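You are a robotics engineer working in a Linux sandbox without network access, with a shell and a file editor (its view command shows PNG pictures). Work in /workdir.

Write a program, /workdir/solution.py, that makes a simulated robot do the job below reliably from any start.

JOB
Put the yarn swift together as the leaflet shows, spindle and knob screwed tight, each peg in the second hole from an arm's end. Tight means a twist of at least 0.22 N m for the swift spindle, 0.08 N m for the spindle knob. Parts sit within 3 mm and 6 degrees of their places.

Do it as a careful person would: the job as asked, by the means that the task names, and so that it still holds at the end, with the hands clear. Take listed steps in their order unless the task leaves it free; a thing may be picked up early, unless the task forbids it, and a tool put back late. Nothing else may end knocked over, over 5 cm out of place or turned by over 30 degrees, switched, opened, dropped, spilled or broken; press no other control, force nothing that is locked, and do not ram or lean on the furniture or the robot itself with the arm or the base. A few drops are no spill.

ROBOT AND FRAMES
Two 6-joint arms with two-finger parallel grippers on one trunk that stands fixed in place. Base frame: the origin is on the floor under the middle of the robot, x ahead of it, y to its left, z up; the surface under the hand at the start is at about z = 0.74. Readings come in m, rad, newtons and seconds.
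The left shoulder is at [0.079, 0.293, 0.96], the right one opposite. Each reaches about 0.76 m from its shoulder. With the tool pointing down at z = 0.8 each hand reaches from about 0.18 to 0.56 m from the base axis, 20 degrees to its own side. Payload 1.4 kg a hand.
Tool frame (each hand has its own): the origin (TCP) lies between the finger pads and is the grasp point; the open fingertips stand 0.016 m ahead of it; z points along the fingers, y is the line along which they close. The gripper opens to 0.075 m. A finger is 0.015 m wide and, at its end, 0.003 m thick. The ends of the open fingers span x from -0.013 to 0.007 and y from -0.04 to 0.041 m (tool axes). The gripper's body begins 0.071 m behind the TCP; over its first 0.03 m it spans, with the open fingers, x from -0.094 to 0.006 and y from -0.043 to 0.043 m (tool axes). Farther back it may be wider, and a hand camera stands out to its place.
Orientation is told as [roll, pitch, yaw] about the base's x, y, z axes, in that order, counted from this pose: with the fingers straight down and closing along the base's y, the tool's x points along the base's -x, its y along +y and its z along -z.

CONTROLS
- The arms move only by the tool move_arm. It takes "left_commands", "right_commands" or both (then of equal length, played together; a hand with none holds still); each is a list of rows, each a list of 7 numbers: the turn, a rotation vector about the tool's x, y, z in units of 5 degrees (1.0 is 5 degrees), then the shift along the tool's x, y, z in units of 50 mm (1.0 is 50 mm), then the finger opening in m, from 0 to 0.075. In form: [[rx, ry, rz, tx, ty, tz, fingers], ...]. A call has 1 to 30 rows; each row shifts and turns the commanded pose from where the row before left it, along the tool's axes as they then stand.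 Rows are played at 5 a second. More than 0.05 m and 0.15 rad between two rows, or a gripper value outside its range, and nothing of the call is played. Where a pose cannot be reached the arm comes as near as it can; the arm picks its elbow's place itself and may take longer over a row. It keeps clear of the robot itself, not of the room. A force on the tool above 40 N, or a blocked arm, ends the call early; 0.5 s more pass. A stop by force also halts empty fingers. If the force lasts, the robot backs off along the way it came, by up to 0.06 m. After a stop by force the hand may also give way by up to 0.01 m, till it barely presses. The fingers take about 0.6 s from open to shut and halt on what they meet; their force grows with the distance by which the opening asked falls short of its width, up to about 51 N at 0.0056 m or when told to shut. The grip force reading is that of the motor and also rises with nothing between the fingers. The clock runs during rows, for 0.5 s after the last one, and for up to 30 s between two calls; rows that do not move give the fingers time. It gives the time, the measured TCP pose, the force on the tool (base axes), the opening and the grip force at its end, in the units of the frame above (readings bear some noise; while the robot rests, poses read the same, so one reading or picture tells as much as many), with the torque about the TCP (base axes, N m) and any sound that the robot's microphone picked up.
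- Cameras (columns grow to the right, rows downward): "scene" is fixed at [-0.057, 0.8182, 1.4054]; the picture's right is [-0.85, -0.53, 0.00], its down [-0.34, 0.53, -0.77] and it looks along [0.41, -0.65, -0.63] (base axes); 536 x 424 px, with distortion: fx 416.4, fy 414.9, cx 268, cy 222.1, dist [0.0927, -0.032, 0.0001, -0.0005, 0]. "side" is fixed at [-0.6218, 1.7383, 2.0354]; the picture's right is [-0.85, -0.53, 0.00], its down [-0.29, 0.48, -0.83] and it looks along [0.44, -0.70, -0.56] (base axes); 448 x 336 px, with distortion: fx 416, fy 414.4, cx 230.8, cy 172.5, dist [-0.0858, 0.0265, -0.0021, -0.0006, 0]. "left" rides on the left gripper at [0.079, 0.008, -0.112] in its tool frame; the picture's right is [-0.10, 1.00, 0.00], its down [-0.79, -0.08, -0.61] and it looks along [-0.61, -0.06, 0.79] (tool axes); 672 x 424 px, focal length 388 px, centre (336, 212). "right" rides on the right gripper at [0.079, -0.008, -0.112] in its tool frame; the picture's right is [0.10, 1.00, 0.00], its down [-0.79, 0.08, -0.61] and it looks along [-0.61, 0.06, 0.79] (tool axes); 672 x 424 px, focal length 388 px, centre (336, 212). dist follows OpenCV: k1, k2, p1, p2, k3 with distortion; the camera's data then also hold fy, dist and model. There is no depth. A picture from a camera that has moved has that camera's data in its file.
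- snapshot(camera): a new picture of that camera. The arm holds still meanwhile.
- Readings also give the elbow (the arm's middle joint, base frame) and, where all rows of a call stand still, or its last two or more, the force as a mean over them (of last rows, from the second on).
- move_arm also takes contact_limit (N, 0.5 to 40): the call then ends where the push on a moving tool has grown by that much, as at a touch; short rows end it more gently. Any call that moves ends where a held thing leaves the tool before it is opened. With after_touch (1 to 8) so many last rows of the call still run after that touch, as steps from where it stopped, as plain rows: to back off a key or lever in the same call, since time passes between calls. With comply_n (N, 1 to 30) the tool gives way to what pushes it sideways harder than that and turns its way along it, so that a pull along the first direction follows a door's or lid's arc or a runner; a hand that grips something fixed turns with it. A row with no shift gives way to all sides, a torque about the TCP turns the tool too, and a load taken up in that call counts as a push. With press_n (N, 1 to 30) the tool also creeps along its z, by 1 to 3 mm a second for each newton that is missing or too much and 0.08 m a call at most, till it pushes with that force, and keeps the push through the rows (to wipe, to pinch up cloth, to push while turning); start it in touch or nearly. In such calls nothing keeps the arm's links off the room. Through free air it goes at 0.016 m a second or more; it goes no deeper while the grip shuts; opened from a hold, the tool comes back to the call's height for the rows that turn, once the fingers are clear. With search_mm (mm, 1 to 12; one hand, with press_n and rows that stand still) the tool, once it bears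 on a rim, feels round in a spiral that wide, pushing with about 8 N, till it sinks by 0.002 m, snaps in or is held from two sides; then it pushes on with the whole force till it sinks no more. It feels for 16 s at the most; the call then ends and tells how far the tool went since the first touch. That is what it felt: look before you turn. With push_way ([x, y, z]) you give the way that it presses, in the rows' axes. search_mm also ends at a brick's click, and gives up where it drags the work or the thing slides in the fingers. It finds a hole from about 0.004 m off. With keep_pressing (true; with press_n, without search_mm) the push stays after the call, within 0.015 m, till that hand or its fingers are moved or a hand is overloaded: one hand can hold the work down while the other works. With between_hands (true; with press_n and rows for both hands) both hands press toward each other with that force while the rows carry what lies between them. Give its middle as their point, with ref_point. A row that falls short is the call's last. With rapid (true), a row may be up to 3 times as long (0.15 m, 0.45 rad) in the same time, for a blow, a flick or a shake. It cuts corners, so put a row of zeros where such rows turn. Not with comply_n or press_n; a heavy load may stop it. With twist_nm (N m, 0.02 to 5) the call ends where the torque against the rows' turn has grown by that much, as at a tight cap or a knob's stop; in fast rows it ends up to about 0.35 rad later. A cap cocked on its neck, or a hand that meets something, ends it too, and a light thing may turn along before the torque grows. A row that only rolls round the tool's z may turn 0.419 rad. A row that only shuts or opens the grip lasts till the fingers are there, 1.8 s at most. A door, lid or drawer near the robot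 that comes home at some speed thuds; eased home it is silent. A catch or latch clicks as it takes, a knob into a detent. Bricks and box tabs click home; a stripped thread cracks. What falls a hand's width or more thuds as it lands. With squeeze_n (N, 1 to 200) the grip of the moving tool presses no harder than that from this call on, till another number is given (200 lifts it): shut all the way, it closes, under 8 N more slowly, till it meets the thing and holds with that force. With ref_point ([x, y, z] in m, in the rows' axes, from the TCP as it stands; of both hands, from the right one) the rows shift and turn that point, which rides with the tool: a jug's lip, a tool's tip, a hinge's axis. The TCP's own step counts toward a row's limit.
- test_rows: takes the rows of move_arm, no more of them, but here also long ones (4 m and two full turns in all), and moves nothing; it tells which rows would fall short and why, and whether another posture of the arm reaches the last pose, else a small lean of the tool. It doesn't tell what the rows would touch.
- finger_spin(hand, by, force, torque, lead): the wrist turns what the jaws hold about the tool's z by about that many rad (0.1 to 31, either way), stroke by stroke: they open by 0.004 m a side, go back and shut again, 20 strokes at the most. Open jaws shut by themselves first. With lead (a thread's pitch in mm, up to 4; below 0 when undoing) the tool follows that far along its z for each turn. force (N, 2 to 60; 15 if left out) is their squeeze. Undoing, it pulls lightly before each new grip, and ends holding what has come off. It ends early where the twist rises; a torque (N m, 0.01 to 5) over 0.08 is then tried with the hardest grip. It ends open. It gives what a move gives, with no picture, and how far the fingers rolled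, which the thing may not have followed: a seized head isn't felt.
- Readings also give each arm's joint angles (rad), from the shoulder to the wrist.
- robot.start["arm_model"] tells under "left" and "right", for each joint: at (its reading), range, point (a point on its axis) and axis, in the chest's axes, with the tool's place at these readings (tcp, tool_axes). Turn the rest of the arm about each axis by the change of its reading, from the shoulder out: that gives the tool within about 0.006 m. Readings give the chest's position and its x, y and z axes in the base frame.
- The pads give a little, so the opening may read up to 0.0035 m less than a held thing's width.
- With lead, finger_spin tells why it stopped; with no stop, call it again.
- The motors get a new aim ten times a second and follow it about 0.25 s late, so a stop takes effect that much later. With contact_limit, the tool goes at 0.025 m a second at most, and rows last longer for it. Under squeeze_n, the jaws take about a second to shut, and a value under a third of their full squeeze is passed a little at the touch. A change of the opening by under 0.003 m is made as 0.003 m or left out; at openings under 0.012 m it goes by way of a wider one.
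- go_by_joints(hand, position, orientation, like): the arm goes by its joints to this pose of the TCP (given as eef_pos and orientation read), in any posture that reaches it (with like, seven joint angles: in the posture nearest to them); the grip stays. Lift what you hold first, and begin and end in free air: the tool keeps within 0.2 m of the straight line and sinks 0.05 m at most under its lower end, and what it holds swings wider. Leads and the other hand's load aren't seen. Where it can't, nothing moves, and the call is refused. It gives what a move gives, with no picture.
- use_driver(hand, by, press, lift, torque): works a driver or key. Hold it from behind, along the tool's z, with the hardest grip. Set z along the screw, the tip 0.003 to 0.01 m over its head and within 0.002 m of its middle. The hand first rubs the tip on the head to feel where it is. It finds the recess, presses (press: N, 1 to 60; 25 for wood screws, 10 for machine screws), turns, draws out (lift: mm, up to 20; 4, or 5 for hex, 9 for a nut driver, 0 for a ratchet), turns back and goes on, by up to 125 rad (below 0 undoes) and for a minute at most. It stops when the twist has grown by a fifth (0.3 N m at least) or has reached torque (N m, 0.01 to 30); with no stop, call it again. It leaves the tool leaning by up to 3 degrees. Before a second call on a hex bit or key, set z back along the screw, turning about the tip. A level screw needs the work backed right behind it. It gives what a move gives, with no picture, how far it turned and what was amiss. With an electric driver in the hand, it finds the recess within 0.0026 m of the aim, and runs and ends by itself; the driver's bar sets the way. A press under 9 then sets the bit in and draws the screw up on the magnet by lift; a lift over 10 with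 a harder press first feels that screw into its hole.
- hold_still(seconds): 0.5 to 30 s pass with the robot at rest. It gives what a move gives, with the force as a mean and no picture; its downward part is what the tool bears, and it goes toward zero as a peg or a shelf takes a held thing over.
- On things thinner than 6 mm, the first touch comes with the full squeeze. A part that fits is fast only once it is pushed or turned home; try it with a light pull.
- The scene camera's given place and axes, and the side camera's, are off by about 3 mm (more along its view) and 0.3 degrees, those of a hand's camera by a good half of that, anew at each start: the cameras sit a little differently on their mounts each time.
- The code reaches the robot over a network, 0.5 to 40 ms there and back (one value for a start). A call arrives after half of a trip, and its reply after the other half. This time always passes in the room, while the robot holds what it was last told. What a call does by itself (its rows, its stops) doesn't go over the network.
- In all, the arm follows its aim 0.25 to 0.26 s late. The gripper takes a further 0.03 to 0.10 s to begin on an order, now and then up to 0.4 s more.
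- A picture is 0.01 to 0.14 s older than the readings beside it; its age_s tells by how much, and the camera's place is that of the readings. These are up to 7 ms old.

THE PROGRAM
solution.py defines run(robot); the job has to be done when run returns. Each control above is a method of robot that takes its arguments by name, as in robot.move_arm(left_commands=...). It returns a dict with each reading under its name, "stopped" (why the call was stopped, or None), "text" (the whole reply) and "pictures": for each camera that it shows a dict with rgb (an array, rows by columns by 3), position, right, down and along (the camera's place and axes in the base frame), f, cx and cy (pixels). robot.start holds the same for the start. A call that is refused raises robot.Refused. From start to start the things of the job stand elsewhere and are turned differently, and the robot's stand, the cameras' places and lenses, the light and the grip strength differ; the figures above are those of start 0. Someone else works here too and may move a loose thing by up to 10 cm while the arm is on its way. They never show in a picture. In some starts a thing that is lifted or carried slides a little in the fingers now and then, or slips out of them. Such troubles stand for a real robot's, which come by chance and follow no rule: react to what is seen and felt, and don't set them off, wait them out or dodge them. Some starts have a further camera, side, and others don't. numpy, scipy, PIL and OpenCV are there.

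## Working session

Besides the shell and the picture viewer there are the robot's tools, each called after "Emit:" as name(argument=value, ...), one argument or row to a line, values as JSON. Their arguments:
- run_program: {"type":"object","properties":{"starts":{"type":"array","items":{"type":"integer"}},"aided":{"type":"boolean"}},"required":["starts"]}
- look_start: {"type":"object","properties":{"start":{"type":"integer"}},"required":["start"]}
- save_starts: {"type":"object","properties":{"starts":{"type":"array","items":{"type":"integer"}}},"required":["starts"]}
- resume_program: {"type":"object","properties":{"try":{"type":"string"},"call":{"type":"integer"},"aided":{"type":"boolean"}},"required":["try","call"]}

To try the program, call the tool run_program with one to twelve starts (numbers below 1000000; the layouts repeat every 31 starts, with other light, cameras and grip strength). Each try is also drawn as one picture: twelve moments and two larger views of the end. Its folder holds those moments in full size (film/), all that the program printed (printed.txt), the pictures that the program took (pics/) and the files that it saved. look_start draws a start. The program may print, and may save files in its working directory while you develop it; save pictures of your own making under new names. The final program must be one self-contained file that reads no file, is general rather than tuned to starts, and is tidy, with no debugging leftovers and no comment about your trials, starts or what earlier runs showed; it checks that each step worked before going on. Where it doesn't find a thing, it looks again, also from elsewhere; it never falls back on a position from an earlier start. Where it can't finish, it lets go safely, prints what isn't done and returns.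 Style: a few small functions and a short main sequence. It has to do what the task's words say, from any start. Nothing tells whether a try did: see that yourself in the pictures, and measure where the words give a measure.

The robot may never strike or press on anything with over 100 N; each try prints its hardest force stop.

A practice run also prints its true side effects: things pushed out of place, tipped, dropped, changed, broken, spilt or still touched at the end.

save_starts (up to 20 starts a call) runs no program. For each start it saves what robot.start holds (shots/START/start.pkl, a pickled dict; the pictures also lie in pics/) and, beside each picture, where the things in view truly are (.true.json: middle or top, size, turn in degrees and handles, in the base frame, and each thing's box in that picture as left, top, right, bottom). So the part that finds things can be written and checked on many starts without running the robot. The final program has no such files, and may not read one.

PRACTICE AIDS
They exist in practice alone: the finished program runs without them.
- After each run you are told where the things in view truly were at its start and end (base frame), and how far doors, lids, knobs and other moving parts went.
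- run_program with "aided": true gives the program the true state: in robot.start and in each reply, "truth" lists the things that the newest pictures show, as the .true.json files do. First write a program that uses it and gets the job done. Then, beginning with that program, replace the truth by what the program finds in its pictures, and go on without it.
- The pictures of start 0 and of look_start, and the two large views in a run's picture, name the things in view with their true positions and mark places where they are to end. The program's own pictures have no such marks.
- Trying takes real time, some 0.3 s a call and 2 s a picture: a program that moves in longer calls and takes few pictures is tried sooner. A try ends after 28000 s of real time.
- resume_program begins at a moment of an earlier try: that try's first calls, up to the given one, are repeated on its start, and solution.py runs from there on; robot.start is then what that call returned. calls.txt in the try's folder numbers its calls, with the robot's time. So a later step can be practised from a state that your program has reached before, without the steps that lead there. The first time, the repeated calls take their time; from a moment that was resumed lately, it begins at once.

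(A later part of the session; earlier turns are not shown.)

```bash
cd /workdir; sed -n 1880,2130p solution.py
```

```text
def height(thing, joint):
    return (inv(joint.base.T @ joint.seat) @ thing.T)[2, 3]


def sits(thing, joint):
    x, y, z = (inv(joint.seat) @ thing.local)[:3, 3]
    return thing.carrier is joint.base and np.hypot(x, y) < 0.01 and z < joint.rest + (0.006 if thing.name == "peg" else 0.003)


class Fit:
    """The held part over its seat. Places are in mm from where it begins to engage, leans in degrees, pushes in N."""

    def __init__(self, bench, hand, joint):
        self.bench, self.hand, self.thing, self.joint, self.hold = bench, hand, hand.held, joint, hand.held.local
        goal = best_variant(bench, hand, raised(joint.base.T @ joint.seat, joint.rest), joint.entry + 0.02)
        self.seat = inv(joint.base.T) @ raised(goal, -joint.rest)
        tool = goal @ inv(self.thing.local)
        ahead = unit(np.cross(tool[:3, 1], Z))
        ahead *= -1 if is_bar(self.thing) and ahead @ (tool - goal)[:3, 3] < -0.01 else 1
        self.axes = np.column_stack([ahead, np.cross(Z, ahead), Z])
        self.pitch, self.level, self.tip = np.arctan2(-tool[2, 0], -tool[2, 2]), None, None

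    def part(self, place, lean=(0, 0), yaw=0):
        T = moved(self.joint.base.T @ self.seat, self.axes @ place / 1000 + Z * self.joint.entry)
        turn = np.cross(Z, self.axes[:, :2] @ lean) + Z * yaw
        return moved(T, turn=np.radians(turn), about=apply(T, Z * self.joint.mouth))

    def tool(self, *where):
        return self.part(*where) @ inv(self.thing.local)

    @property
    def place(self):
        mouth = Z * self.joint.mouth
        return (apply(self.thing.T, mouth) - apply(self.part((0, 0, 0)), mouth)) @ self.axes * 1000

    def play(self, *steps):
        """Each step is a place, then a lean, a push and a yaw if there are any."""
        def command(place, lean=(0, 0), push=(0, 0, 0), yaw=0):
            mouth = apply(self.part(place), Z * self.joint.mouth)
            return self.hand.pushing(self.tool(place, lean, yaw), self.axes @ push, mouth)
        self.hand.play([command(*step) for step in steps])

    @property
    def sunk(self):
        """How far the part is above the level at which it was felt to rest, by the arm's readings alone; else as it is seen."""
        if self.level is None:
            return self.place[2]
        now, then = (apply(self.hand.arm.true(read), self.tip)[2] for read in (self.hand.arm.read, self.level))
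        return (now - then) * 1000

    def look(self, shaken=0.0):
        """Look again, as the base may have moved. True if that is seen."""
        self.bench.shake(self.joint.base, shaken)
        seen = must_see(self.bench, self.hand, self.joint.base)
        if seen.get(self.thing) is False and self.place[2] > 3:
            pivots = [moved(self.hold, turn=Y * turn, about=0.005 * Z) for turn in np.linspace(-0.45, 0.45, 19)]
            self.bench.regain(self.hand, pivots)
        return seen.get(self.joint.base)

    def hover(self, aside=0):
        """Bring the part over its place, first to one side if it would hide that."""
        travel(self.bench, self.hand, self.tool((0, -aside, 16)))
        self.look(1)
        self.hand.trim()
        self.hand.go(self.tool((0, 0, 12)), self.tool((0, 0, 7)))
        self.look()
        self.hand.trim()

    def back_off(self, *where):
        self.hand.go(raised(self.hand.T, 0.01 - self.place[2] / 1000), self.tool(*where), stride=0.012)

    def peck(self, u, v, gain, depths=(-2, -1)):
        """Lift the part clear and set it down lightly. It comes down the same way each time, so its error can be learnt."""
        hand, yaw = self.hand, 3 * is_bar(self.thing)
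        self.play(*[[(u, v, h), (0, 0), (0, 0, 0), yaw * max(h - 6, 0) / 10] for h in (16, 16, 10, 6, 3, 0, *depths[:-1])],
                  [(u, v, depths[-1]), (0, 0), (0, 0, -2)])
        error = gap(hand.T, self.tool((u, v, self.place[2])))
        hand.lag = np.clip(hand.lag + gain * error * [1, 1, 0, 0.5, 0.5, 1], -MOST_LAG, MOST_LAG)

    def rests(self):
        """Take in that the part rests on its base's face. This corrects its range, which the camera judges poorly."""
        thing, belief, error = self.thing, self.bench.belief, self.place[2] / 1000
        sight = unit(thing.local[:3, 3] - self.hand.camera.local[:3, 3])
        belief.loosen(thing, [np.r_[sight * min(abs(error), 0.006), 0, 0, 0]])
        belief.observe(thing, self.joint.base, raised(thing.T, -error), np.diag([0, 0, 0.0003 ** -2, 0, 0, 0]))

    def feel(self):
        """Touch down beside the hole, to find the level of its mouth."""
        for _ in range(4):
            self.peck(0, 6, 0.8)
            self.look(1)
            error = self.place[2]
            self.level, self.tip = self.hand.arm.read, apply(self.thing.local, Z * self.joint.mouth)
            self.bench.shake(self.joint.base, abs(error) / 4)
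            self.rests()
            if error > -2.5:
                return
        raise Trouble(f"the {self.thing.name} finds nothing to rest on")

    def press(self, step, stuck):
        """Press the part down by that much while rocking it, after stirring it if it is stuck; then look."""
        u, v, top = self.place
        end = max(top - step, (self.joint.rest - self.joint.entry) * 1000)
        stir = [[(u, v, top), (0, 0), (-3 * np.cos(a), 3 * np.sin(a), -1.5)] for a in np.arange(9) * np.pi / 4]
        press = [[(u, v, h), (np.cos(2 * k), np.sin(2 * k)), (0, 0, -0.7)]
                 for k, h in enumerate(np.linspace(top, end, int(abs(top - end) / 4) + 2))]
        self.play(*[[(u, v, top + 2)], *stir] * int(stuck), *press, [(u, v, end), (0, 0), (0, 0, -3)], [(u, v, end)])
        self.look(1)

    def push_home(self):
        """Press the part down in growing steps. True if it is well in."""
        depth, stuck = (self.joint.rest - self.joint.entry) * 1000, False
        for step in (4, 8, 16, 16, 16, 16, 16):
            sunk = self.sunk
            self.press(step, stuck)
            stuck = self.sunk > sunk - 1.2
            if norm(self.place[:2]) > 6 or stuck and self.sunk > -2.5:
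                return False
            if max(self.place[2], self.sunk) < min(depth + 3, depth / 2):
                return True
        return max(self.place[2], self.sunk) < -7 and self.thing.name != "upper arm"


class PegFit(Fit):
    """The arms tip under a peg, and that is not always seen. So what tells that the peg goes in is that its tenon vanishes."""

    def look(self, shaken=0.0):
        """While the peg is down it may be stuck in its hole, so then it is no trouble if the arms are missed."""
        self.bench.belief.loosen(self.joint.base, ROCK * shaken)
        if self.place[2] > 3:
            return super().look(shaken)
        self.bench.shake(self.joint.base, shaken)
        return self.bench.look(self.hand).get(self.joint.base)

    @property
    def shown(self):
        """The share of the tenon that is in sight. Where the peg's foot hides it anyway, this goes by the peg's place."""
        length, whole = tenon_shown(self.bench.view, self.thing)
        return length / whole if whole > 2.3 else 1 + self.place[2] / 10

    def push_home(self):
        stuck = False
        for step in (4, 8, 8, 8, 8, 8):
            shown, sunk = self.shown, self.sunk
            self.press(step, stuck and shown < 0.5)
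            stuck = self.shown > shown - 0.12 and (self.sunk > sunk - 1.2 or self.shown > 0.6)
            if self.shown > 0.5 and (stuck and step > 4 or norm(self.place[:2]) > 6) or norm(self.place[:2]) > 15:
                return False
            if self.shown < 0.22 and (self.sunk < -11 or shown < 0.22 and step > 4):
                return True
        return self.shown < 0.4


class Chances:
    """Where the hole may be, about the place where it is seen, after the tries so far."""

    def __init__(self, fit):
        self.spots = np.dstack(np.meshgrid(*[np.arange(-24, 25) / 4] * 2, indexing="ij"))
        offsets = (self.spots - [GRIPS[fit.thing.name].aim, 0]) / [1.7 + 3 * max(fit.pitch, 0) * (fit.thing.name != "peg"), 1.3]
        self.chance = (1 + (offsets ** 2).sum(2)) ** -3

    def best(self):
        return self.spots[np.unravel_index(cv2.GaussianBlur(self.chance, (0, 0), 3).argmax(), self.chance.shape)]

    def missed(self, place):
        self.chance *= 1 - 0.8 * np.exp(-((self.spots - place[:2]) ** 2).sum(2) ** 2)


def cross_lap(bench, hand, joint):
    """Lay the held foot into the other's notch: tilted, so that first one pair of walls and then the other find each other.

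    While it slides to the second wall its raised edge has to be just clear of the lower foot; the tries differ in that height.
    It slides away from the shoulder, as the soft arm keeps its height better that way.
    """
    fit = Fit(bench, hand, joint)
    fit.axes[:, 1] *= np.copysign(1, fit.axes[:, 1] @ (joint.base.p - shoulder(hand.sign)))
    travel(bench, hand, fit.tool((4, -26, 17), (7, 0)))
    for attempt, h in enumerate((-10, -8.5, -11.5, -7.5)):
        fit.look(2 * (attempt > 0))
        if off_site(bench, 0.03) or norm(gap(fit.hold, fit.thing.local)[3:]) > 0.12:
            break
        hand.trim()
        hand.go(fit.tool((4, -12, 8), (7, 0)))
        fit.look()
        hand.trim()
        fit.play([(4, -12, 3), (7, 0)], [(4, -12, -2.5), (7, 0)], [(2, -12, -2.5), (7, 0)],
                 [(0, -12, -2.5), (7, 0), (-1, 0, 0)], [(0, -12, -5), (4, 3), (-1, 0, -0.5)],
                 [(0, -12, -8), (1, 6), (-1, 0, -1)], [(0, -11, h), (0, 10), (-0.5, 0, -1)], [(0, -10, h), (0, 11)])
        if fit.place[2] < -2.5:
            h += (h - fit.place[2]) / 2
            fit.play([(0, -5, h), (0, 11), (0, 0.7, 0)], [(0, 0, h), (0, 10), (0, 1.4, 0)], [(0, 1, h), (0, 8), (0, 2, 0)],
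                     [(0, 2, h), (0, 6), (0, 2, 0)], [(0, 2.5, h - 2), (0, 5), (0, 2, -0.5)],
                     [(0, 3, -15), (0, 4), (0, 2, -1.5)], [(0, 3, -19), (0, 1), (0, 1.5, -3)],
                     [(0, 3, -21), (0, 0), (0, 0, -4)])
            bench.shake(joint.base, 6)
            if fit.place[2] < -14:
                bench.belief.pin(fit.thing, joint.base, fit.seat, [0.0007, 0.0007, 1, 1, 1, 0.01])
                fit.play(*[[(0, 0, -21), (lean, lean), (0, 0, -push)] for lean, push in ((1, 7), (-1, 7), (0, 1))])
            bench.look(hand)
            if height(fit.thing, joint) < 0.003:
                return
        fit.back_off((4, -26, 17), (7, 0))
    empty(bench, hand)
    raise Trouble("the feet do not go into each other")


def plug(bench, hand, joint):
    """Put the held part's tenon into its hole, or its hole on the pin. Each try goes where the hole is then likeliest to be."""
    fit = Fit(bench, hand, joint)
    chances = Chances(fit)
    for _ in range(4):
        fit.hover(aside=25 * (not joint.male))
        fit.feel()
        for _ in range(10):
            fit.peck(*chances.best(), 0.5)
            fit.look(0.5)
            if abs(fit.sunk) < 0.5:
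                fit.rests()
            chances.missed(fit.place)
            if min(fit.sunk, fit.place[2] + 1.8) < -0.5 and norm(fit.place[:2]) < 4.5 and fit.push_home():
                return
        fit.back_off((0, 0, 16))
    empty(bench, hand)
    raise Trouble(f"the {fit.thing.name} does not go in")


def stick_in(bench, hand, joint):
    """Put the held peg into its hole. After a miss the arms swing back level and may have spun, so they are looked at anew."""
    fit = PegFit(bench, hand, joint)
    chances, arms = Chances(fit), [bench.parts["lower arm"], bench.parts["upper arm"]]
    fit.hover()
    untouched = [arm.local for arm in arms]
    for _ in range(14):
        fit.peck(*chances.best(), 0.6, depths=(-3, -6, -8))
        seen = fit.look(2)
        if fit.shown < 0.58 or fit.place[2] < -1.5 and norm(fit.place[:2]) < 4.5:
            if fit.push_home():
                return
        elif seen and -4 < fit.place[2] < 2:
            fit.rests()
        chances.missed(fit.place)
        hand.go(raised(hand.T, 0.034))
        for arm, local in zip(arms, untouched):
            arm.local = moved(local, turn=Z * gap(local, arm.local)[5])
        fit.look(1)
    raise Trouble("the peg does not go in")


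# ---------------------------------------------------------------- screwing

LEAD = 0.00125 / (2 * np.pi)
```

```bash
cd /workdir; sed -n 2160,2418p solution.py; ls runs/056_start1218/pics | sed -n '370,380p'; cat dev/pm.py
```

```text
        hand.play(self.path(end, press)[not hand.grip:], grip=0.0 if hand.grip else None, rapid=True)
        if abs(hand.opening - self.width) > 0.004:
            raise Trouble(f"the fingers have lost the {thing.name}")
        thing.turned += self.angle - start
        thing.local = raised(thing.local, -np.clip(LEAD * (self.angle - start), 0, max(height(thing, self.joint), 0)))
        return hand.reply[hand.name + "_ft_torque"][2]

    def release(self):
        self.hand.play(self.path(self.angle + 0.02, 0)[1:])
        self.bench.belief.loosen(self.thing.chain[-1], SLIDE * [1, 1, 1, 1, 1, 3])
        self.bench.belief.loosen(self.thing, [0.0001, 0.0001, 0.0002, 0.002, 0.002, 0])

    def back(self):
        """Let go, turn back to where the strokes begin, and look."""
        self.release()
        self.hand.play(self.path(0, 0)[1:], grip=self.width + 0.014, rapid=True)
        must_see(self.bench, self.hand, self.thing)

    def tighten(self, torque):
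        """Long strokes bring the part near its seat. Then it is felt for; pressing keeps the feet from turning along.

        Late in a stroke the fingers may bind, so the twist counts only soon after a fresh grip.
        """
        resisted, aim, tight = 0, self.angle, False
        for _ in range(200):
            if tight or aim + (0.04 if resisted else 0.14) > self.span + 0.02:
                self.back()
                resisted, aim = min(resisted, 3), 0
            free_turn = (self.to_go - 0.0013) / LEAD
            aim += 0.04 if resisted else np.clip(free_turn, 0.14, max(self.span - aim, 0.14))
            twist = self.turn(aim, min(4 + 4 * resisted, 14) if self.joint.male else 3)
            tight = resisted and twist > torque * (1 if resisted < 8 else 0.75)
            if tight and aim < 0.6:
                return
            resisted = resisted + 1 if twist > 0.12 else max(min(resisted, 3) - 1, 0)
        raise Trouble(f"the {self.thing.name} does not get tight")


def screw(bench, thing, joint, torque):
    """Screw a part that sits on its thread till it resists with that torque."""
    locate(bench, thing)
    ways = [Way(0, pitch, 0, GRIPS[thing.name].width) for pitch in (0, 0.15)]
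    options = [(Screwing(bench, hand, thing, joint, inv(thing.T) @ grasp(thing, way)), way)
               for way in ways for hand in bench.hands]
    screwing, way = max(options, key=lambda option: option[0].span - option[1].pitch)
    hand = screwing.hand
    reach_for(bench, hand, thing, way._replace(yaw=screwing.start))
    screwing.tighten(torque)
    screwing.release()
    hand.fingers(way.opening)
    withdraw(bench, hand)
    if screwing.to_go > 0.003:
        raise Trouble(f"the {thing.name} is tight, but not on its seat")
    bench.belief.put(thing, joint.seat, RATTLE * [1, 1, 1, 1, 1, 0], joint.base)


def seat(bench, hand, joint):
    """The held part is on its base: it rides on that from now on."""
    thing, hand.held = hand.held, None
    local, above = inv(joint.base.T) @ thing.T, max(height(thing, joint) - joint.rest, 0)
    T = min(variants(thing, joint.seat), key=lambda T: norm(gap(T, local)[3:])) if is_bar(thing) else joint.seat
    spins, thing.turned = thing.name == "lower arm", 0.0
    spread = [0.0003, 0.0003, 0.0015 + above / 2, 0.01, 0.01, 0.03 if spins else 0.005 * is_bar(thing)]
    bench.belief.put(thing, moved(T, Z * (joint.rest + above / 3), Z * gap(T, local)[5] * spins), spread, joint.base)


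def mount(bench, thing, joint, fit=plug):
    """Fetch a part, fit it, and see that it sits."""
    locate(bench, joint.base)
    if thing.name != "upper foot":
        bench.site = bench.parts["lower foot"].T
    elif off_site(bench, 0.03):
        lay_foot(bench)
    hand = fetch(bench, thing, joint.base.T @ raised(joint.seat, joint.rest), joint.entry + 0.02)
    fit(bench, hand, joint)
    seat(bench, hand, joint)
    if thing.name == "knob":
        screwing = Screwing(bench, hand, thing, joint, inv(thing.T) @ hand.T)
        screwing.turn(screwing.span, 3)
        screwing.release()
    hand.fingers(hand.opening + 0.014)
    bench.shake(joint.base, 2)
    if not withdraw(bench, hand).get(thing) or not sits(thing, joint):
        verify(bench, thing)
    if not sits(thing, joint):
        raise Trouble(f"the {thing.name} does not sit as it should")


# ---------------------------------------------------------------- the arms and their pegs


def turn_arms(bench, angle, within):
    """Swing the mounted arms round by that angle, guiding one of them between the half-open fingers."""
    lower, spindle = bench.parts["lower arm"], bench.parts["spindle"]
    goal = heading(lower.local[:3, 0]) + angle
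    for _ in range(5):
        angle = wrap(goal - heading(lower.local[:3, 0]))
        if abs(angle) < within:
            return
        turns = np.linspace(0, angle, int(abs(angle) / 0.1) + 2)
        riders = [thing for thing in bench.things if lower in thing.chain]
        fixed, best = obstacles(bench, *riders), (-np.inf,)
        for arm in filter(is_bar, riders):
            for value, hand, way in pickups([hand for hand in bench.hands if not hand.held], arm, obstacles(bench, arm)):
                if abs(way.offset) > 0.06 and not way.lean:
                    poses = np.array([moved(grasp(arm, way), turn=Z * turn, about=spindle.p) for turn in turns])
                    count = np.argmin(np.r_[cost(hand, poses, fixed, way.opening) < 3, False])
                    best = max(best, (12 * count / len(turns) - value, count, arm, hand, way), key=lambda option: option[0])
        if np.isinf(best[0]) or best[1] < 2:
            break
        _, count, arm, hand, way = best
        reach_for(bench, hand, arm, way)
        hand.fingers(way.width + 0.003)
        start, local = grasp(arm, way), lower.local
        arc = [moved(start, turn=Z * turn, about=spindle.p) for turn in turns[1:count]]
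        hand.go(*arc)
        hand.settle(arc[-1], 0.002)
        lower.local = moved(local, turn=Z * gap(start, hand.T)[5])
        bench.shake(lower, 2)
        hand.fingers(way.opening)
        withdraw(bench, hand)
    for hand in bench.hands:
        empty(bench, hand)
    raise Trouble("the arms can't be turned")


def free_holes(bench, holes):
    """The holes that have no peg yet. A peg that was lost and is found standing in one of them counts."""
    for thing in [bench.parts["lower arm"], *bench.pegs]:
        locate(bench, thing)
    for peg, hole in itertools.product(bench.pegs, holes):
        if peg.carrier is None and not lies(peg) and norm(peg.p - (hole.base.T @ hole.seat)[:3, 3]) < 0.012:
            bench.belief.put(peg, hole.seat, 4 * RATTLE, hole.base)
    return [hole for hole in holes if not any(sits(peg, hole) for peg in bench.pegs)]


def set_peg(bench, holes, number):
    """Put the next peg in. If the free holes are hard to reach, first turn the arms."""
    lower, free = bench.parts["lower arm"], free_holes(bench, holes)
    if len(holes) - len(free) >= number:
        return
    loose = [peg for peg in bench.pegs if not any(sits(peg, hole) for hole in holes)]
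    on_arms = [peg for peg in loose if lies(peg) and peg.p[2] > lower.p[2]]
    pegs = [hand.held for hand in bench.hands if hand.held] or on_arms or loose
    plans, local = [], lower.local
    options = {peg: pickups(bench.hands, peg, obstacles(bench, peg)) for peg in pegs}
    for angle, extra in ((0, 0), (np.pi, 2.5), (np.pi / 2, 3.5), (-np.pi / 2, 3.5), (0.8, 4), (-0.8, 4)):
        lower.local = moved(local, turn=Z * angle)
        for peg in pegs if not plans or min(plans)[0] > extra + 2 else ():
            relief = obstacles(bench, peg)
            for hole in free:
                if peg.carrier in bench.hands:
                    total = delivery(peg.carrier, peg, inv(peg.local), hole.base.T @ hole.seat, 0.03, relief).min()
                else:
                    total = plan_move(options[peg], peg, hole.base.T @ hole.seat, 0.03, relief)[0]
                plans.append((min(total, 99) + extra, len(plans), angle, peg, hole))
    lower.local = local
    _, _, angle, peg, hole = min(plans)
    turn_arms(bench, angle, 0.12)
    mount(bench, peg, hole, stick_in)


def square_up(bench, holes):
    """Look at the whole swift, and bring the arms over the feet as the leaflet shows them."""
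    lower = bench.parts["lower arm"]
    for _ in range(6):
        seen = look_at(bench, lower.p)
        for peg in bench.pegs:
            if seen.get(peg) is False:
                verify(bench, peg)
        angle = wrap(heading(bench.parts["upper foot"].T[:3, 0]) - heading(lower.T[:3, 0]), np.pi)
        if free_holes(bench, holes):
            set_peg(bench, holes, len(holes))
        elif abs(angle) < 0.07:
            return
        else:
            turn_arms(bench, angle, 0.05)
    raise Trouble("the arms are not over the feet")


# ---------------------------------------------------------------- the job


def recover(bench):
    """After a trouble: lift the hands off whatever they touch, and look for what was missed or dropped."""
    for hand in bench.hands:
        if hand.slipped and hand.opening < 0.003:
            bench.forget(hand.held)
            hand.held = None
        elif hand.slipped:
            hand.width, bench.view = hand.opening, hand.picture()
            bench.regain(hand, [hand.held.local @ pose(Z * slide) for slide in np.linspace(-0.044, 0.044, 23)])
        if hand.p[2] < TABLE + 0.18:
            hand.lag = np.zeros(6)
            with contextlib.suppress(Trouble):
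                if not hand.held and hand.opening > 0.003:
                    hand.fingers(hand.opening + 0.014)
                lift(hand, 0.04)
    missed, bench.missed = bench.missed, None
    if missed:
        verify(bench, missed)


def persist(bench, step, *details):
    """Do a step, and after a trouble do it again; if that goes on, with a fresh grip."""
    for attempt in range(9):
        try:
            if attempt:
                recover(bench)
            for hand in bench.hands if attempt in (3, 6) else ():
                empty(bench, hand)
            return step(bench, *details)
        except (Trouble, ValueError, bench.robot.Refused) as trouble:
            print(f"{trouble}; trying again")
    raise Trouble("it failed too often")


def steps(bench):
    """The leaflet's steps: what each one is for, how it is done, and with what."""
    _, _, lower_arm, upper_arm, lower_foot, upper_foot, knob, ring, spindle = bench.parts.values()
    crosswise = rot(Z * np.pi / 2)
    in_foot = Joint(upper_foot, pose(Z * 0.0375), 0.0195, -0.045, male=True, rest=0.0075)
    on_top = Joint(spindle, pose(Z * 0.0452), 0.0113, -0.0115, rest=0.0072)
    holes = [Joint(arm, pose([x, 0, 0.043]), 0.014, -0.049, male=True) for arm in (lower_arm, upper_arm) for x in (-0.14, 0.14)]
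    return [("laying the lower foot", lay_foot),
            ("crossing the feet", mount, upper_foot, Joint(lower_foot, pose(R=crosswise), 0.021), cross_lap),
            ("setting the spindle in", mount, spindle, in_foot),
            ("tightening the spindle", screw, spindle, in_foot, 0.42),
            ("putting the ring on", mount, ring, Joint(spindle, pose(Z * 0.0117), 0.0383, -0.005)),
            ("putting the lower arm on", mount, lower_arm, Joint(spindle, pose(Z * 0.0247), 0.0283, -0.008)),
            ("putting the upper arm on", mount, upper_arm, Joint(lower_arm, pose(R=crosswise), 0.0203)),
            ("putting the knob on", mount, knob, on_top),
            ("tightening the knob", screw, knob, on_top, 0.22),
            *[(f"setting peg {number}", set_peg, holes, number) for number in range(1, 5)],
            ("squaring the arms up", square_up, holes)]


def stow(bench):
    for hand in bench.hands:
        empty(bench, hand)
    for hand in bench.hands:
        park(bench, hand)


def run(robot):
    bench, to_do = Bench(robot), [("finding the parts",)]
    try:
        persist(bench, survey)
        to_do = steps(bench)
        while to_do:
            persist(bench, *to_do[0][1:])
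            del to_do[0]
        print("The yarn swift is together.")
    except Trouble:
        print("Not done: " + ", ".join(step[0] for step in to_do))
    try:
        persist(bench, stow)
    except Trouble:
        print("The hands could not be put away.")
641_left.png
644_left.json
644_left.png
646_left.json
646_left.png
648_left.json
648_left.png
650_left.json
650_left.png
652_left.json
652_left.png
import sys,glob,os
from PIL import Image, ImageDraw
# usage: pm.py RUN_startS first last [step] [scale] [cols]
run,a,b=sys.argv[1],int(sys.argv[2]),int(sys.argv[3])
step=int(sys.argv[4]) if len(sys.argv)>4 else 1
sc=float(sys.argv[5]) if len(sys.argv)>5 else .45
cols=int(sys.argv[6]) if len(sys.argv)>6 else 5
fs=sorted(glob.glob('/workdir/runs/%s/pics/*.png'%run),key=lambda f:int(os.path.basename(f).split('_')[0]))
fs=[f for f in fs if a<=int(os.path.basename(f).split('_')[0])<=b][::step]
w,h=int(672*sc),int(424*sc)
M=Image.new('RGB',(w*cols,h*((len(fs)+cols-1)//cols)))
for i,f in enumerate(fs):
    im=Image.open(f).convert('RGB').resize((w,h),Image.LANCZOS)
    ImageDraw.Draw(im).text((3,3),os.path.basename(f)[:-4],fill=(255,255,0))
    M.paste(im,(w*(i%cols),h*(i//cols)))
M.save('/workdir/m.png'); print(len(fs))
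```

```bash
cd /workdir; python3 dev/pm.py 056_start1218 549 620 2 0.5 4; cp m.png m1.png; python3 dev/pm.py 056_start1218 740 884 3 0.4 5; cp m.png m2.png; sed -n 1255,1345p solution.py
```

```text
15
18
        return not thing.shape.contains(apply(inv(thing.T) @ grasp(thing, way), hand_skin(way.width + 0.006)))

    if is_bar(thing):
        return [Way(*way) for way in product((0, np.pi), PITCHES, grip.offsets, [grip.width], (0, -0.18, 0.18))]
    if lies(thing):
        ways = [Way(yaw, pitch, *neck) for yaw, pitch, neck in product((0, np.pi), np.arange(-0.9, 0.91, 0.1), grip.necks)]
        return [way._replace(lean=lean) for way in filter(clear, ways) for lean in (0, -0.2, 0.2, -0.4, 0.4)]
    ways = [Way(0, pitch, 0, grip.width) for pitch in PITCHES]
    if thing.name == "peg":
        ways += filter(clear, [Way(0, pitch, *grip.necks[0]) for pitch in PITCHES[-3:]])
    return [way._replace(yaw=yaw) for way in ways for yaw in TURNS]


def grasp(thing, way):
    """The pose of the tool for one of those ways."""
    grip, T, yaw = GRIPS[thing.name], thing.T, way.yaw
    depth = 0.009 if way.width < grip.width else grip.depth
    below = (0.016 - depth) * np.cos(way.pitch) + 0.007 * abs(np.sin(way.pitch))
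    below += (0.015 if is_bar(thing) else way.opening / 2) * abs(way.lean)
    yaw += heading(T[:3, 0]) if is_bar(thing) else heading(T[:3, 2]) if lies(thing) else 0
    along = np.cos(yaw) * X + np.sin(yaw) * Y
    if lies(thing) or way.width < grip.width:
        pinch = apply(T, Z * way.offset)
        pinch[2] = max(pinch[2], (T[2, 3] - 0.0078 if thing.name == "peg" and lies(thing) else TABLE) + 0.002 + below)
    else:
        pinch = apply(T, Z * (grip.floor + below)) + way.offset * unit(along - T[:3, 2] * (along @ T[:3, 2]))
    R = rot(along * way.lean) @ tool_at(yaw, way.pitch)
    return pose(pinch - R[:, 2] * depth, R)


def before(T):
    """Where the tool waits and looks before a grasp at T."""
    return raised(T @ pose(-0.025 * Z), 0.025)


def variants(thing, T):
    """The poses in which the thing looks the same as at T."""
    return np.array([T @ pose(R=rot(Z * turn)) for turn in ((0, np.pi) if is_bar(thing) else TURNS)])


def clockwise_runs(costs):
    """For each of the turns, how many that are not ruled out follow each other clockwise from it."""
    return np.array([np.argmin(np.r_[np.roll(costs[::-1] < LAST_RESORT, i + 1), False]) for i in range(len(costs))])


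def blindness(thing, hold, camera):
    """The cost of a hold that puts the part's tenon at the picture's rim, or hides it behind the part."""
    seen = inv(hold @ camera.local)
    tip = unit(apply(seen, Z * thing.shape.skin[:, 2].min()))
    return 50 * max(-tip[1] / tip[2] - 0.44, 0) + 25 * max(0.54 - np.arccos(abs(tip @ seen[:3, 2])), 0)


def delivery(hand, thing, hold, goal, rise, relief):
    """For each variant of the goal, the cost of setting the thing there from above. The hold is the tool in its frame."""
    poses = variants(thing, goal) @ hold
    above = poses + rise * np.outer([0, 0, 1, 0], [0, 0, 0, 1])
    pitch, grip = np.arctan2(-poses[:, 2, 0], -poses[:, 2, 2]), GRIPS[thing.name]
    total = strain(hand, above) / 2 + 1.5 * np.abs(pitch - grip.pitch) + 8 * np.abs(poses[:, 2, 1])
    if is_bar(thing) and rise > 0.03:
        total += 300 * max(abs(hold[0, 3]) - 0.048, 0)
    if goal[2, 3] > TABLE + 0.05 and thing.name == "peg":
        total += blindness(thing, hold, hand.camera)
    if goal[2, 3] > TABLE + 0.02:
        total += 5 * np.maximum(pitch - grip.steep, 0) + 25 * np.maximum(0.85 - hand.joints(poses)[:, 2], 0)
    reached = np.isfinite(total)
    total[reached] += cost(hand, poses[reached], relief, grip.width + 0.012)
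    if thing.name == "knob" and goal[2, 3] > TABLE + 0.05:
        total += 0.5 * np.maximum(14 - clockwise_runs(total), 0)
    return total


def dislike(thing, way):
    if is_bar(thing):
        return 15 * abs(way.offset) + (way.offset < 0) + 15 * abs(way.lean)
    return 4 * abs(way.lean) + 2 * (way.width < 0.01)


def pickups(hands, thing, relief):
    """The ways in which the hands can get hold of the thing: cost, hand and way."""
    found = []
    for opening, group in itertools.groupby(sorted(ways_to_hold(thing), key=lambda way: way.opening), lambda way: way.opening):
        ways = list(group)
        poses = np.array([grasp(thing, way) for way in ways])
        waits = np.array([before(T) for T in poses])
        for hand in hands:
            total = cost(hand, poses, relief, opening) + cost(hand, waits, relief, opening) / 3
            total += [dislike(thing, way) for way in ways]
            total += 0.15 * np.abs(hand.joints(waits) - hand.joints(hand.T)).max(1)
            for T in hand.mishaps:
                total += 3 * (np.linalg.norm((poses - T)[:, :3] * [1, 1, 1, 25], axis=(1, 2)) < 0.7)
            found += [(value, hand, way) for value, way in zip(total, ways) if np.isfinite(value)]
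```

View /workdir/m1.png

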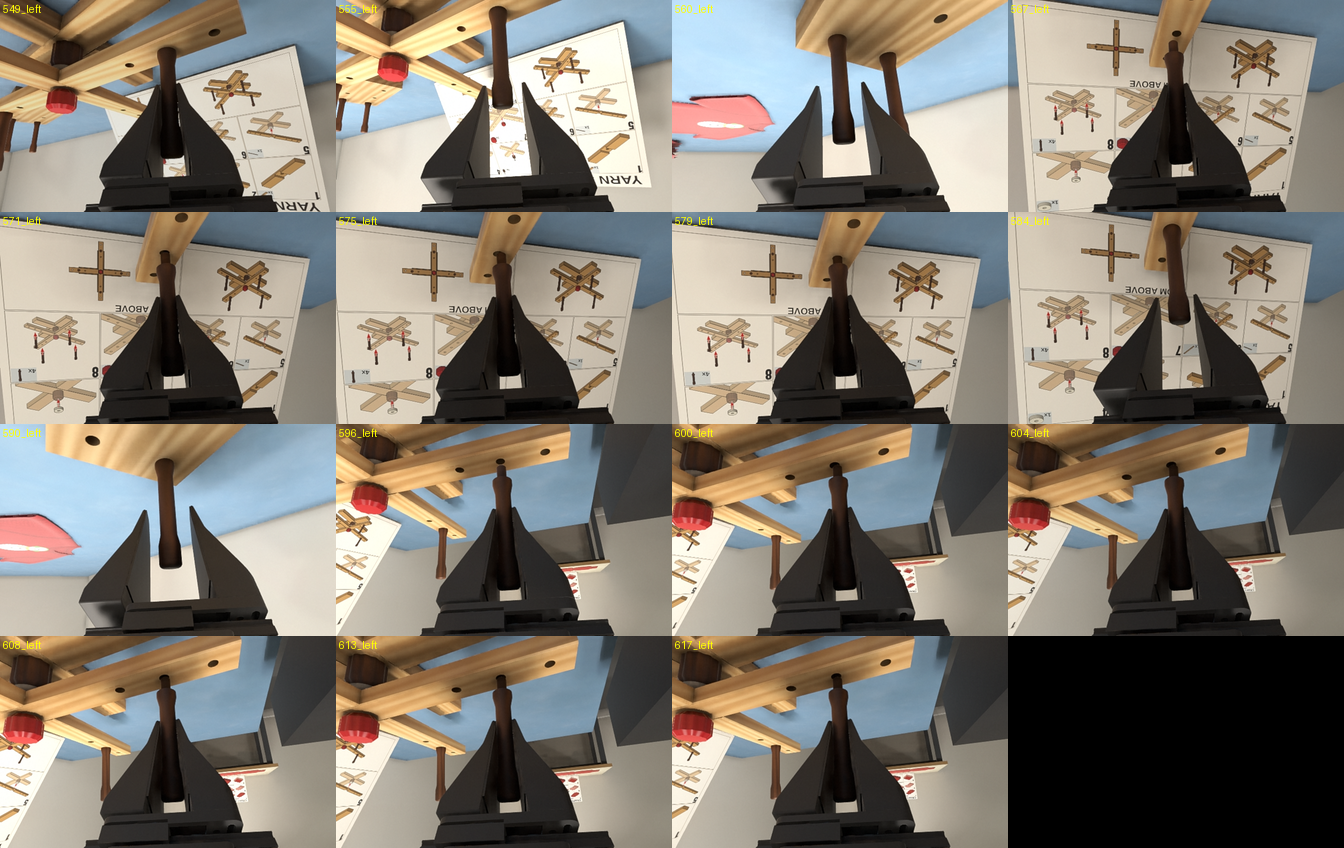

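View /workdir/m2.png

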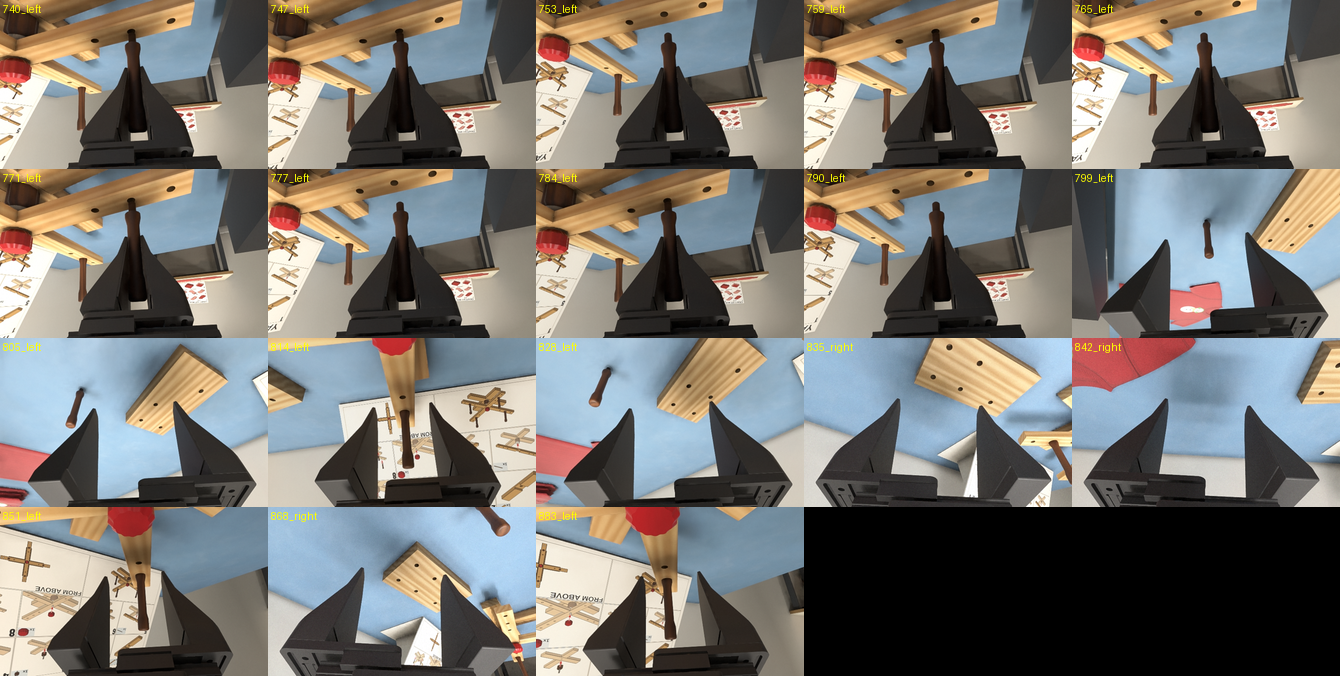

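```bash
cd /workdir; sed -n 1345,1375p solution.py; grep -n "^def " solution.py | sed -n '/plan_move/,/height/p'; sed -n '/^def set_aside/,/^def height/p' solution.py | head -10; sed -n 1690,1880p solution.py; ls dev
```

```text
            found += [(value, hand, way) for value, way in zip(total, ways) if np.isfinite(value)]
    return sorted(found, key=lambda option: option[0])


def overhang(thing):
    """The shift that draws the thing out from under the robot's stand."""
    points = apply(thing.T, thing.shape.skin)
    return X * np.max(0.18 - points[np.abs(points[:, 1]) < 0.44, 0], initial=0)


def near_stand(hand, T, opening):
    """The robot keeps its hands off its stand by their readings, wherever they truly are."""
    return 0 if T[0, 3] > 0.36 else 10 * min(STAND_RELIEF.crowding(hand.reading(T)[None], hand_skin(opening))[0], 1)


def plan_move(options, thing, goal, rise, relief):
    """Of these pickups, the cheapest one that also takes the thing to the goal: cost, hand and way."""
    best, known = (np.inf, None, None), {}
    if np.isinf(relief.crowding(moved(thing.T, 0.04 * Z + overhang(thing))[None], thing.shape.skin)):
        return best
    for value, hand, way in options:
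        if value >= best[0]:
            break
        key = (hand, way[1:4]) if not is_bar(thing) and not lies(thing) else (hand, way[:4])
        if key not in known:
            known[key] = delivery(hand, thing, inv(thing.T) @ grasp(thing, way._replace(lean=0)), goal, rise, relief).min()
        if value + known[key] < best[0]:
            total = value + known[key] + near_stand(hand, grasp(thing, way), way.opening)
            best = min(best, (total, hand, way), key=lambda plan: plan[0])
    return best

1360:def plan_move(options, thing, goal, rise, relief):
1377:def within_reach(hand, read):
1386:def crossing(hand, tops, bow):
1394:def route(hand, goal, relief):
1425:def obstacles(bench, *but):
1429:def park(bench, hand):
1436:def travel(bench, hand, T):
1443:def look_at(bench, point):
1467:def scan(bench, picture):
1475:def locate(bench, thing):
1493:def evidence(bench, thing, first, second):
1501:def tell_apart(bench, kind, *shapes):
1513:def survey(bench):
1529:def vouched(seen, thing):
1534:def must_see(bench, hand, thing):
1543:def verify(bench, thing):
1557:def reach_for(bench, hand, thing, way):
1569:def close_on(bench, hand, thing, width):
1586:def lift(hand, height):
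            onward = pickups(bench.hands, there, relief)
            total += plan_move(onward, there, rest if goal is None else goal, rise, relief)[0]
            best = min(best, (total, hand, way, rest), key=lambda plan: plan[0])
    return best


def hemmed_in(bench, thing):
    """Whether the thing is a bar that lies too near the robot's stand for a good grip."""
    if not is_bar(thing) or thing.p[0] > 0.25:
        return False
    grips = pickups(bench.hands, thing, obstacles(bench, thing))
    return all(value + near_stand(hand, grasp(thing, way), way.opening) > 5 for value, hand, way in grips)


def hooks(hand, thing, out):
    """Ways to hook the shut fingers behind a bar, beside its notch: cost, pose of the tool, and which end that pulls out."""
    _, half_width, half_height = thing.shape.skin.max(0)
    for offset, behind, turn, pitch, lean in itertools.product(
            (-0.11, -0.042, 0.042, 0.11), (0.014, 0.009), (-1.57, 1.57), (0, 0.3), (0.65, 0.8)):
        R = rot(np.cross(Z, out) * lean) @ tool_at(heading(out) + turn, pitch)
        tip = apply(thing.T, [offset, 0, half_height - 0.009]) - out * (half_width + behind)
        hook = pose(tip - 0.016 * R[:, 2], R)
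        points = apply(hand.reading(moved(hook, 0.004 * out + 0.014 * Z)), hand_skin(0))
        overlap = np.max(0.176 - points[np.abs(points[:, 2] - 0.825) < 0.03, 0], initial=0)
        yield strain(hand, hook) + 400 * overlap + 15 * abs(offset) - 100 * behind + lean, hook, offset


def draw_out(bench, thing):
    """Pull a bar away from the robot's stand. It swings about its far end."""
    relief, out, options = obstacles(bench, thing), thing.T[:3, 1] * np.sign(thing.T[0, 1]), []
    for hand in bench.hands:
        for (value, hook, offset), pull in itertools.product(hooks(hand, thing, out), (0.05, 0.035, 0.02)):
            pivot = thing.p - thing.T[:3, 0] * np.sign(offset) * thing.shape.radius
            pulled = moved(thing.T, turn=swing(hook[:3, 3] - pivot, hook[:3, 3] + out * pull - pivot) * Z, about=pivot)
            poses = np.array([moved(hook, 0.03 * (out + Z)), moved(hook, out * (pull + 0.012))])
            total = value + cost(hand, poses, relief, 0).sum() + relief.crowding(pulled[None], thing.shape.skin)[0]
            options.append((total - 50 * pull, hand, pulled, inv(thing.T) @ hook, *poses))
    total, hand, pulled, hold, waiting, end = min(options, key=lambda option: option[0])
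    if total < LAST_RESORT:
        hand.fingers(0)
        travel(bench, hand, waiting)
        must_see(bench, hand, thing)
        hook = thing.T @ hold
        with contextlib.suppress(Trouble):
            hand.settle(moved(hook, 0.004 * out + 0.014 * Z), 0.003)
        with contextlib.suppress(Trouble):
            hand.go(hook, hook, stride=0.007)
        hand.go(end, end, stride=0.007)
        thing.local = pulled
        find_again(bench, hand, thing)
    return total < LAST_RESORT


def topple(bench, thing):
    """Push a bar that stands on its edge over onto its underside. Its notch tells which side that is."""
    _, half_width, top = thing.shape.skin.max(0)
    other_way, margin = pose(Z * (top + thing.shape.skin[:, 2].min()), rot(Y * np.pi)), 5
    for _ in range(4):
        if abs(margin) < 12:
            margin += evidence(bench, thing, (thing.shape, pose()), (thing.shape, other_way))
    if margin < 0:
        thing.local = thing.local @ other_way
    relief, over, options = obstacles(bench, thing), -thing.T[:3, 2], []
    for hand, offset, turn, pitch in itertools.product(bench.hands, (-0.08, -0.04, 0.04, 0.08), (-1.57, 1.57), (0, 0.3, 0.6)):
        R = tool_at(heading(over) + turn, pitch)
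        start = pose(apply(thing.T, [offset, 0, top + 0.013]) + Z * (half_width - 0.009) - 0.016 * R[:, 2], R)
        poses = np.array([before(start), start, moved(start, 0.045 * over)])
        options.append((cost(hand, poses, relief, 0).sum() + 15 * abs(offset), hand, inv(thing.T) @ start))
    total, hand, hold = min(options, key=lambda option: option[0])
    if np.isinf(total):
        raise Trouble(f"the {thing.name} can't be pushed over")
    hand.fingers(0)
    travel(bench, hand, before(thing.T @ hold))
    must_see(bench, hand, thing)
    hand.settle(raised(thing.T @ hold, 0.02), 0.003)
    hand.settle(thing.T @ hold, 0.002)
    hand.go(*[moved(thing.T @ hold, 0.045 * over)] * 2, stride=0.007)
    find_again(bench, hand, thing)


def find_again(bench, hand, thing):
    lift(hand, 0.06)
    bench.forget(thing)
    locate(bench, thing)


def free_up(bench, thing):
    """Find the thing; if need be, lay it flat and get it out from beside the robot's stand."""
    locate(bench, thing)
    for _ in range(4):
        if on_edge(thing):
            topple(bench, thing)
        elif not hemmed_in(bench, thing) or not draw_out(bench, thing):
            return


def put_aside(bench, thing, goal=None, rise=0.02, limit=np.inf):
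    """Move the thing to a better place, if that can be done for less than the limit."""
    total, hand, way, rest = plan_relay(bench, thing, goal, rise)
    if total < limit:
        take(bench, hand, thing, way)
        set_down(bench, hand, rest)
    return total < limit


def empty(bench, hand):
    """Set down what the hand holds, at the easiest free place: as it should rest, else a little higher, else on end."""
    thing = hand.held
    if thing is None:
        return
    relief = obstacles(bench, thing)
    places = rests(bench, thing, relief, 100)
    on_end = [pose((*place[:2, 3], TABLE - thing.shape.skin[:, 2].min())) for place in places if not is_bar(thing)]
    for goals in (places, [raised(place, 0.008) for place in places], on_end):
        costs = [delivery(hand, thing, inv(thing.local), goal, 0.02, relief).min() for goal in goals]
        if np.isfinite(costs).any():
            return set_down(bench, hand, goals[np.argmin(costs)])
    raise Trouble(f"there is no place to set the {thing.name} down")


def fetch(bench, thing, goal, rise):
    """Take the thing up so that it can go to the goal; if no one grasp does that well, move it to a better place first."""
    for hand in bench.hands:
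        if hand.held is thing:
            if np.isfinite(delivery(hand, thing, inv(thing.local), goal, rise, obstacles(bench, thing)).min()):
                return hand
        empty(bench, hand)
    for relays in range(3):
        free_up(bench, thing)
        relief = obstacles(bench, thing)
        total, hand, way = plan_move(pickups(bench.hands, thing, relief), thing, goal, rise, relief)
        stays = thing.name in ("peg", "spindle") and not lies(thing)
        if total < 6 + 3 * relays or stays and hand or not put_aside(bench, thing, goal, rise, total - 1.5):
            break
    else:
        hand = None
    if hand is None:
        if bench.parts["lower arm"].carrier is bench.parts["spindle"]:
            turn_arms(bench, 0.8, 0.2)
        bench.missed = thing
        raise Trouble(f"the {thing.name} can't be brought to its place")
    take(bench, hand, thing, way)
    return hand


def askew(thing):
    return is_bar(thing) and thing.p[2] > rest_for(thing)[2, 3] + 0.0035


def lay_foot(bench):
    """Clear a site, and lay the lower foot there."""
    foot = bench.parts["lower foot"]
    for hand in bench.hands:
        empty(bench, hand)
    for thing in bench.parts.values():
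        locate(bench, thing)
    free_up(bench, foot)
    bench.site = choose_site(bench)
    for thing in sorted(bench.parts.values(), key=lambda thing: (not askew(thing), thing.shape.radius)):
        if thing.name in KEEP_OUT and (askew(thing) or in_the_way(thing, inv(bench.site)[None] @ thing.T)[0]):
            free_up(bench, thing)
            if not put_aside(bench, thing):
                look_at(bench, LOOKOUTS[RANDOM.integers(len(LOOKOUTS))])
                raise Trouble(f"the {thing.name} can't be cleared away")
    if norm(gap(foot.T, bench.site)) > 0.01:
        set_down(bench, fetch(bench, foot, bench.site, 0.02), bench.site)
    locate(bench, foot)
    if off_site(bench, 0.02):
        raise Trouble("the lower foot is not at its site")


def off_site(bench, margin):
    """Whether the lower foot is shifted or turned from its site by about that much."""
    foot = bench.parts["lower foot"]
    return norm(foot.p - bench.site[:3, 3]) + foot.shape.radius * abs(foot.T[:3, 0] @ bench.site[:3, 1]) / 2 > margin


# ---------------------------------------------------------------- fitting parts


class Joint(NamedTuple):
    """Where a part goes on its base."""
    base: Thing
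    seat: np.ndarray
    entry: float  # how far above its seat the part begins to engage
    mouth: float = 0.0  # where on the part's axis that happens
    male: bool = False
    rest: float = 0.0  # how far above its seat it stays until it is screwed down


def height(thing, joint):
__pycache__
base0.py
bias.py
blind.py
build.sh
dettest.py
drop.py
drops.py
dv.py
ed.py
fake.py
fakes.sh
final.sh
fits.py
hooks.py
kin.py
laps.py
lay.py
layouts.pkl
lg.sh
lk.sh
mont.py
multi.sh
part.py
pc.py
pegs.py
pegs2.py
pk.py
plantest.py
pm.py
pp.py
replay.py
res.sh
resid.py
show.sh
sm.sh
st.py
t_det.py
t_det2.py
t_pick.py
tops.py
tr.sh
x.sh
```

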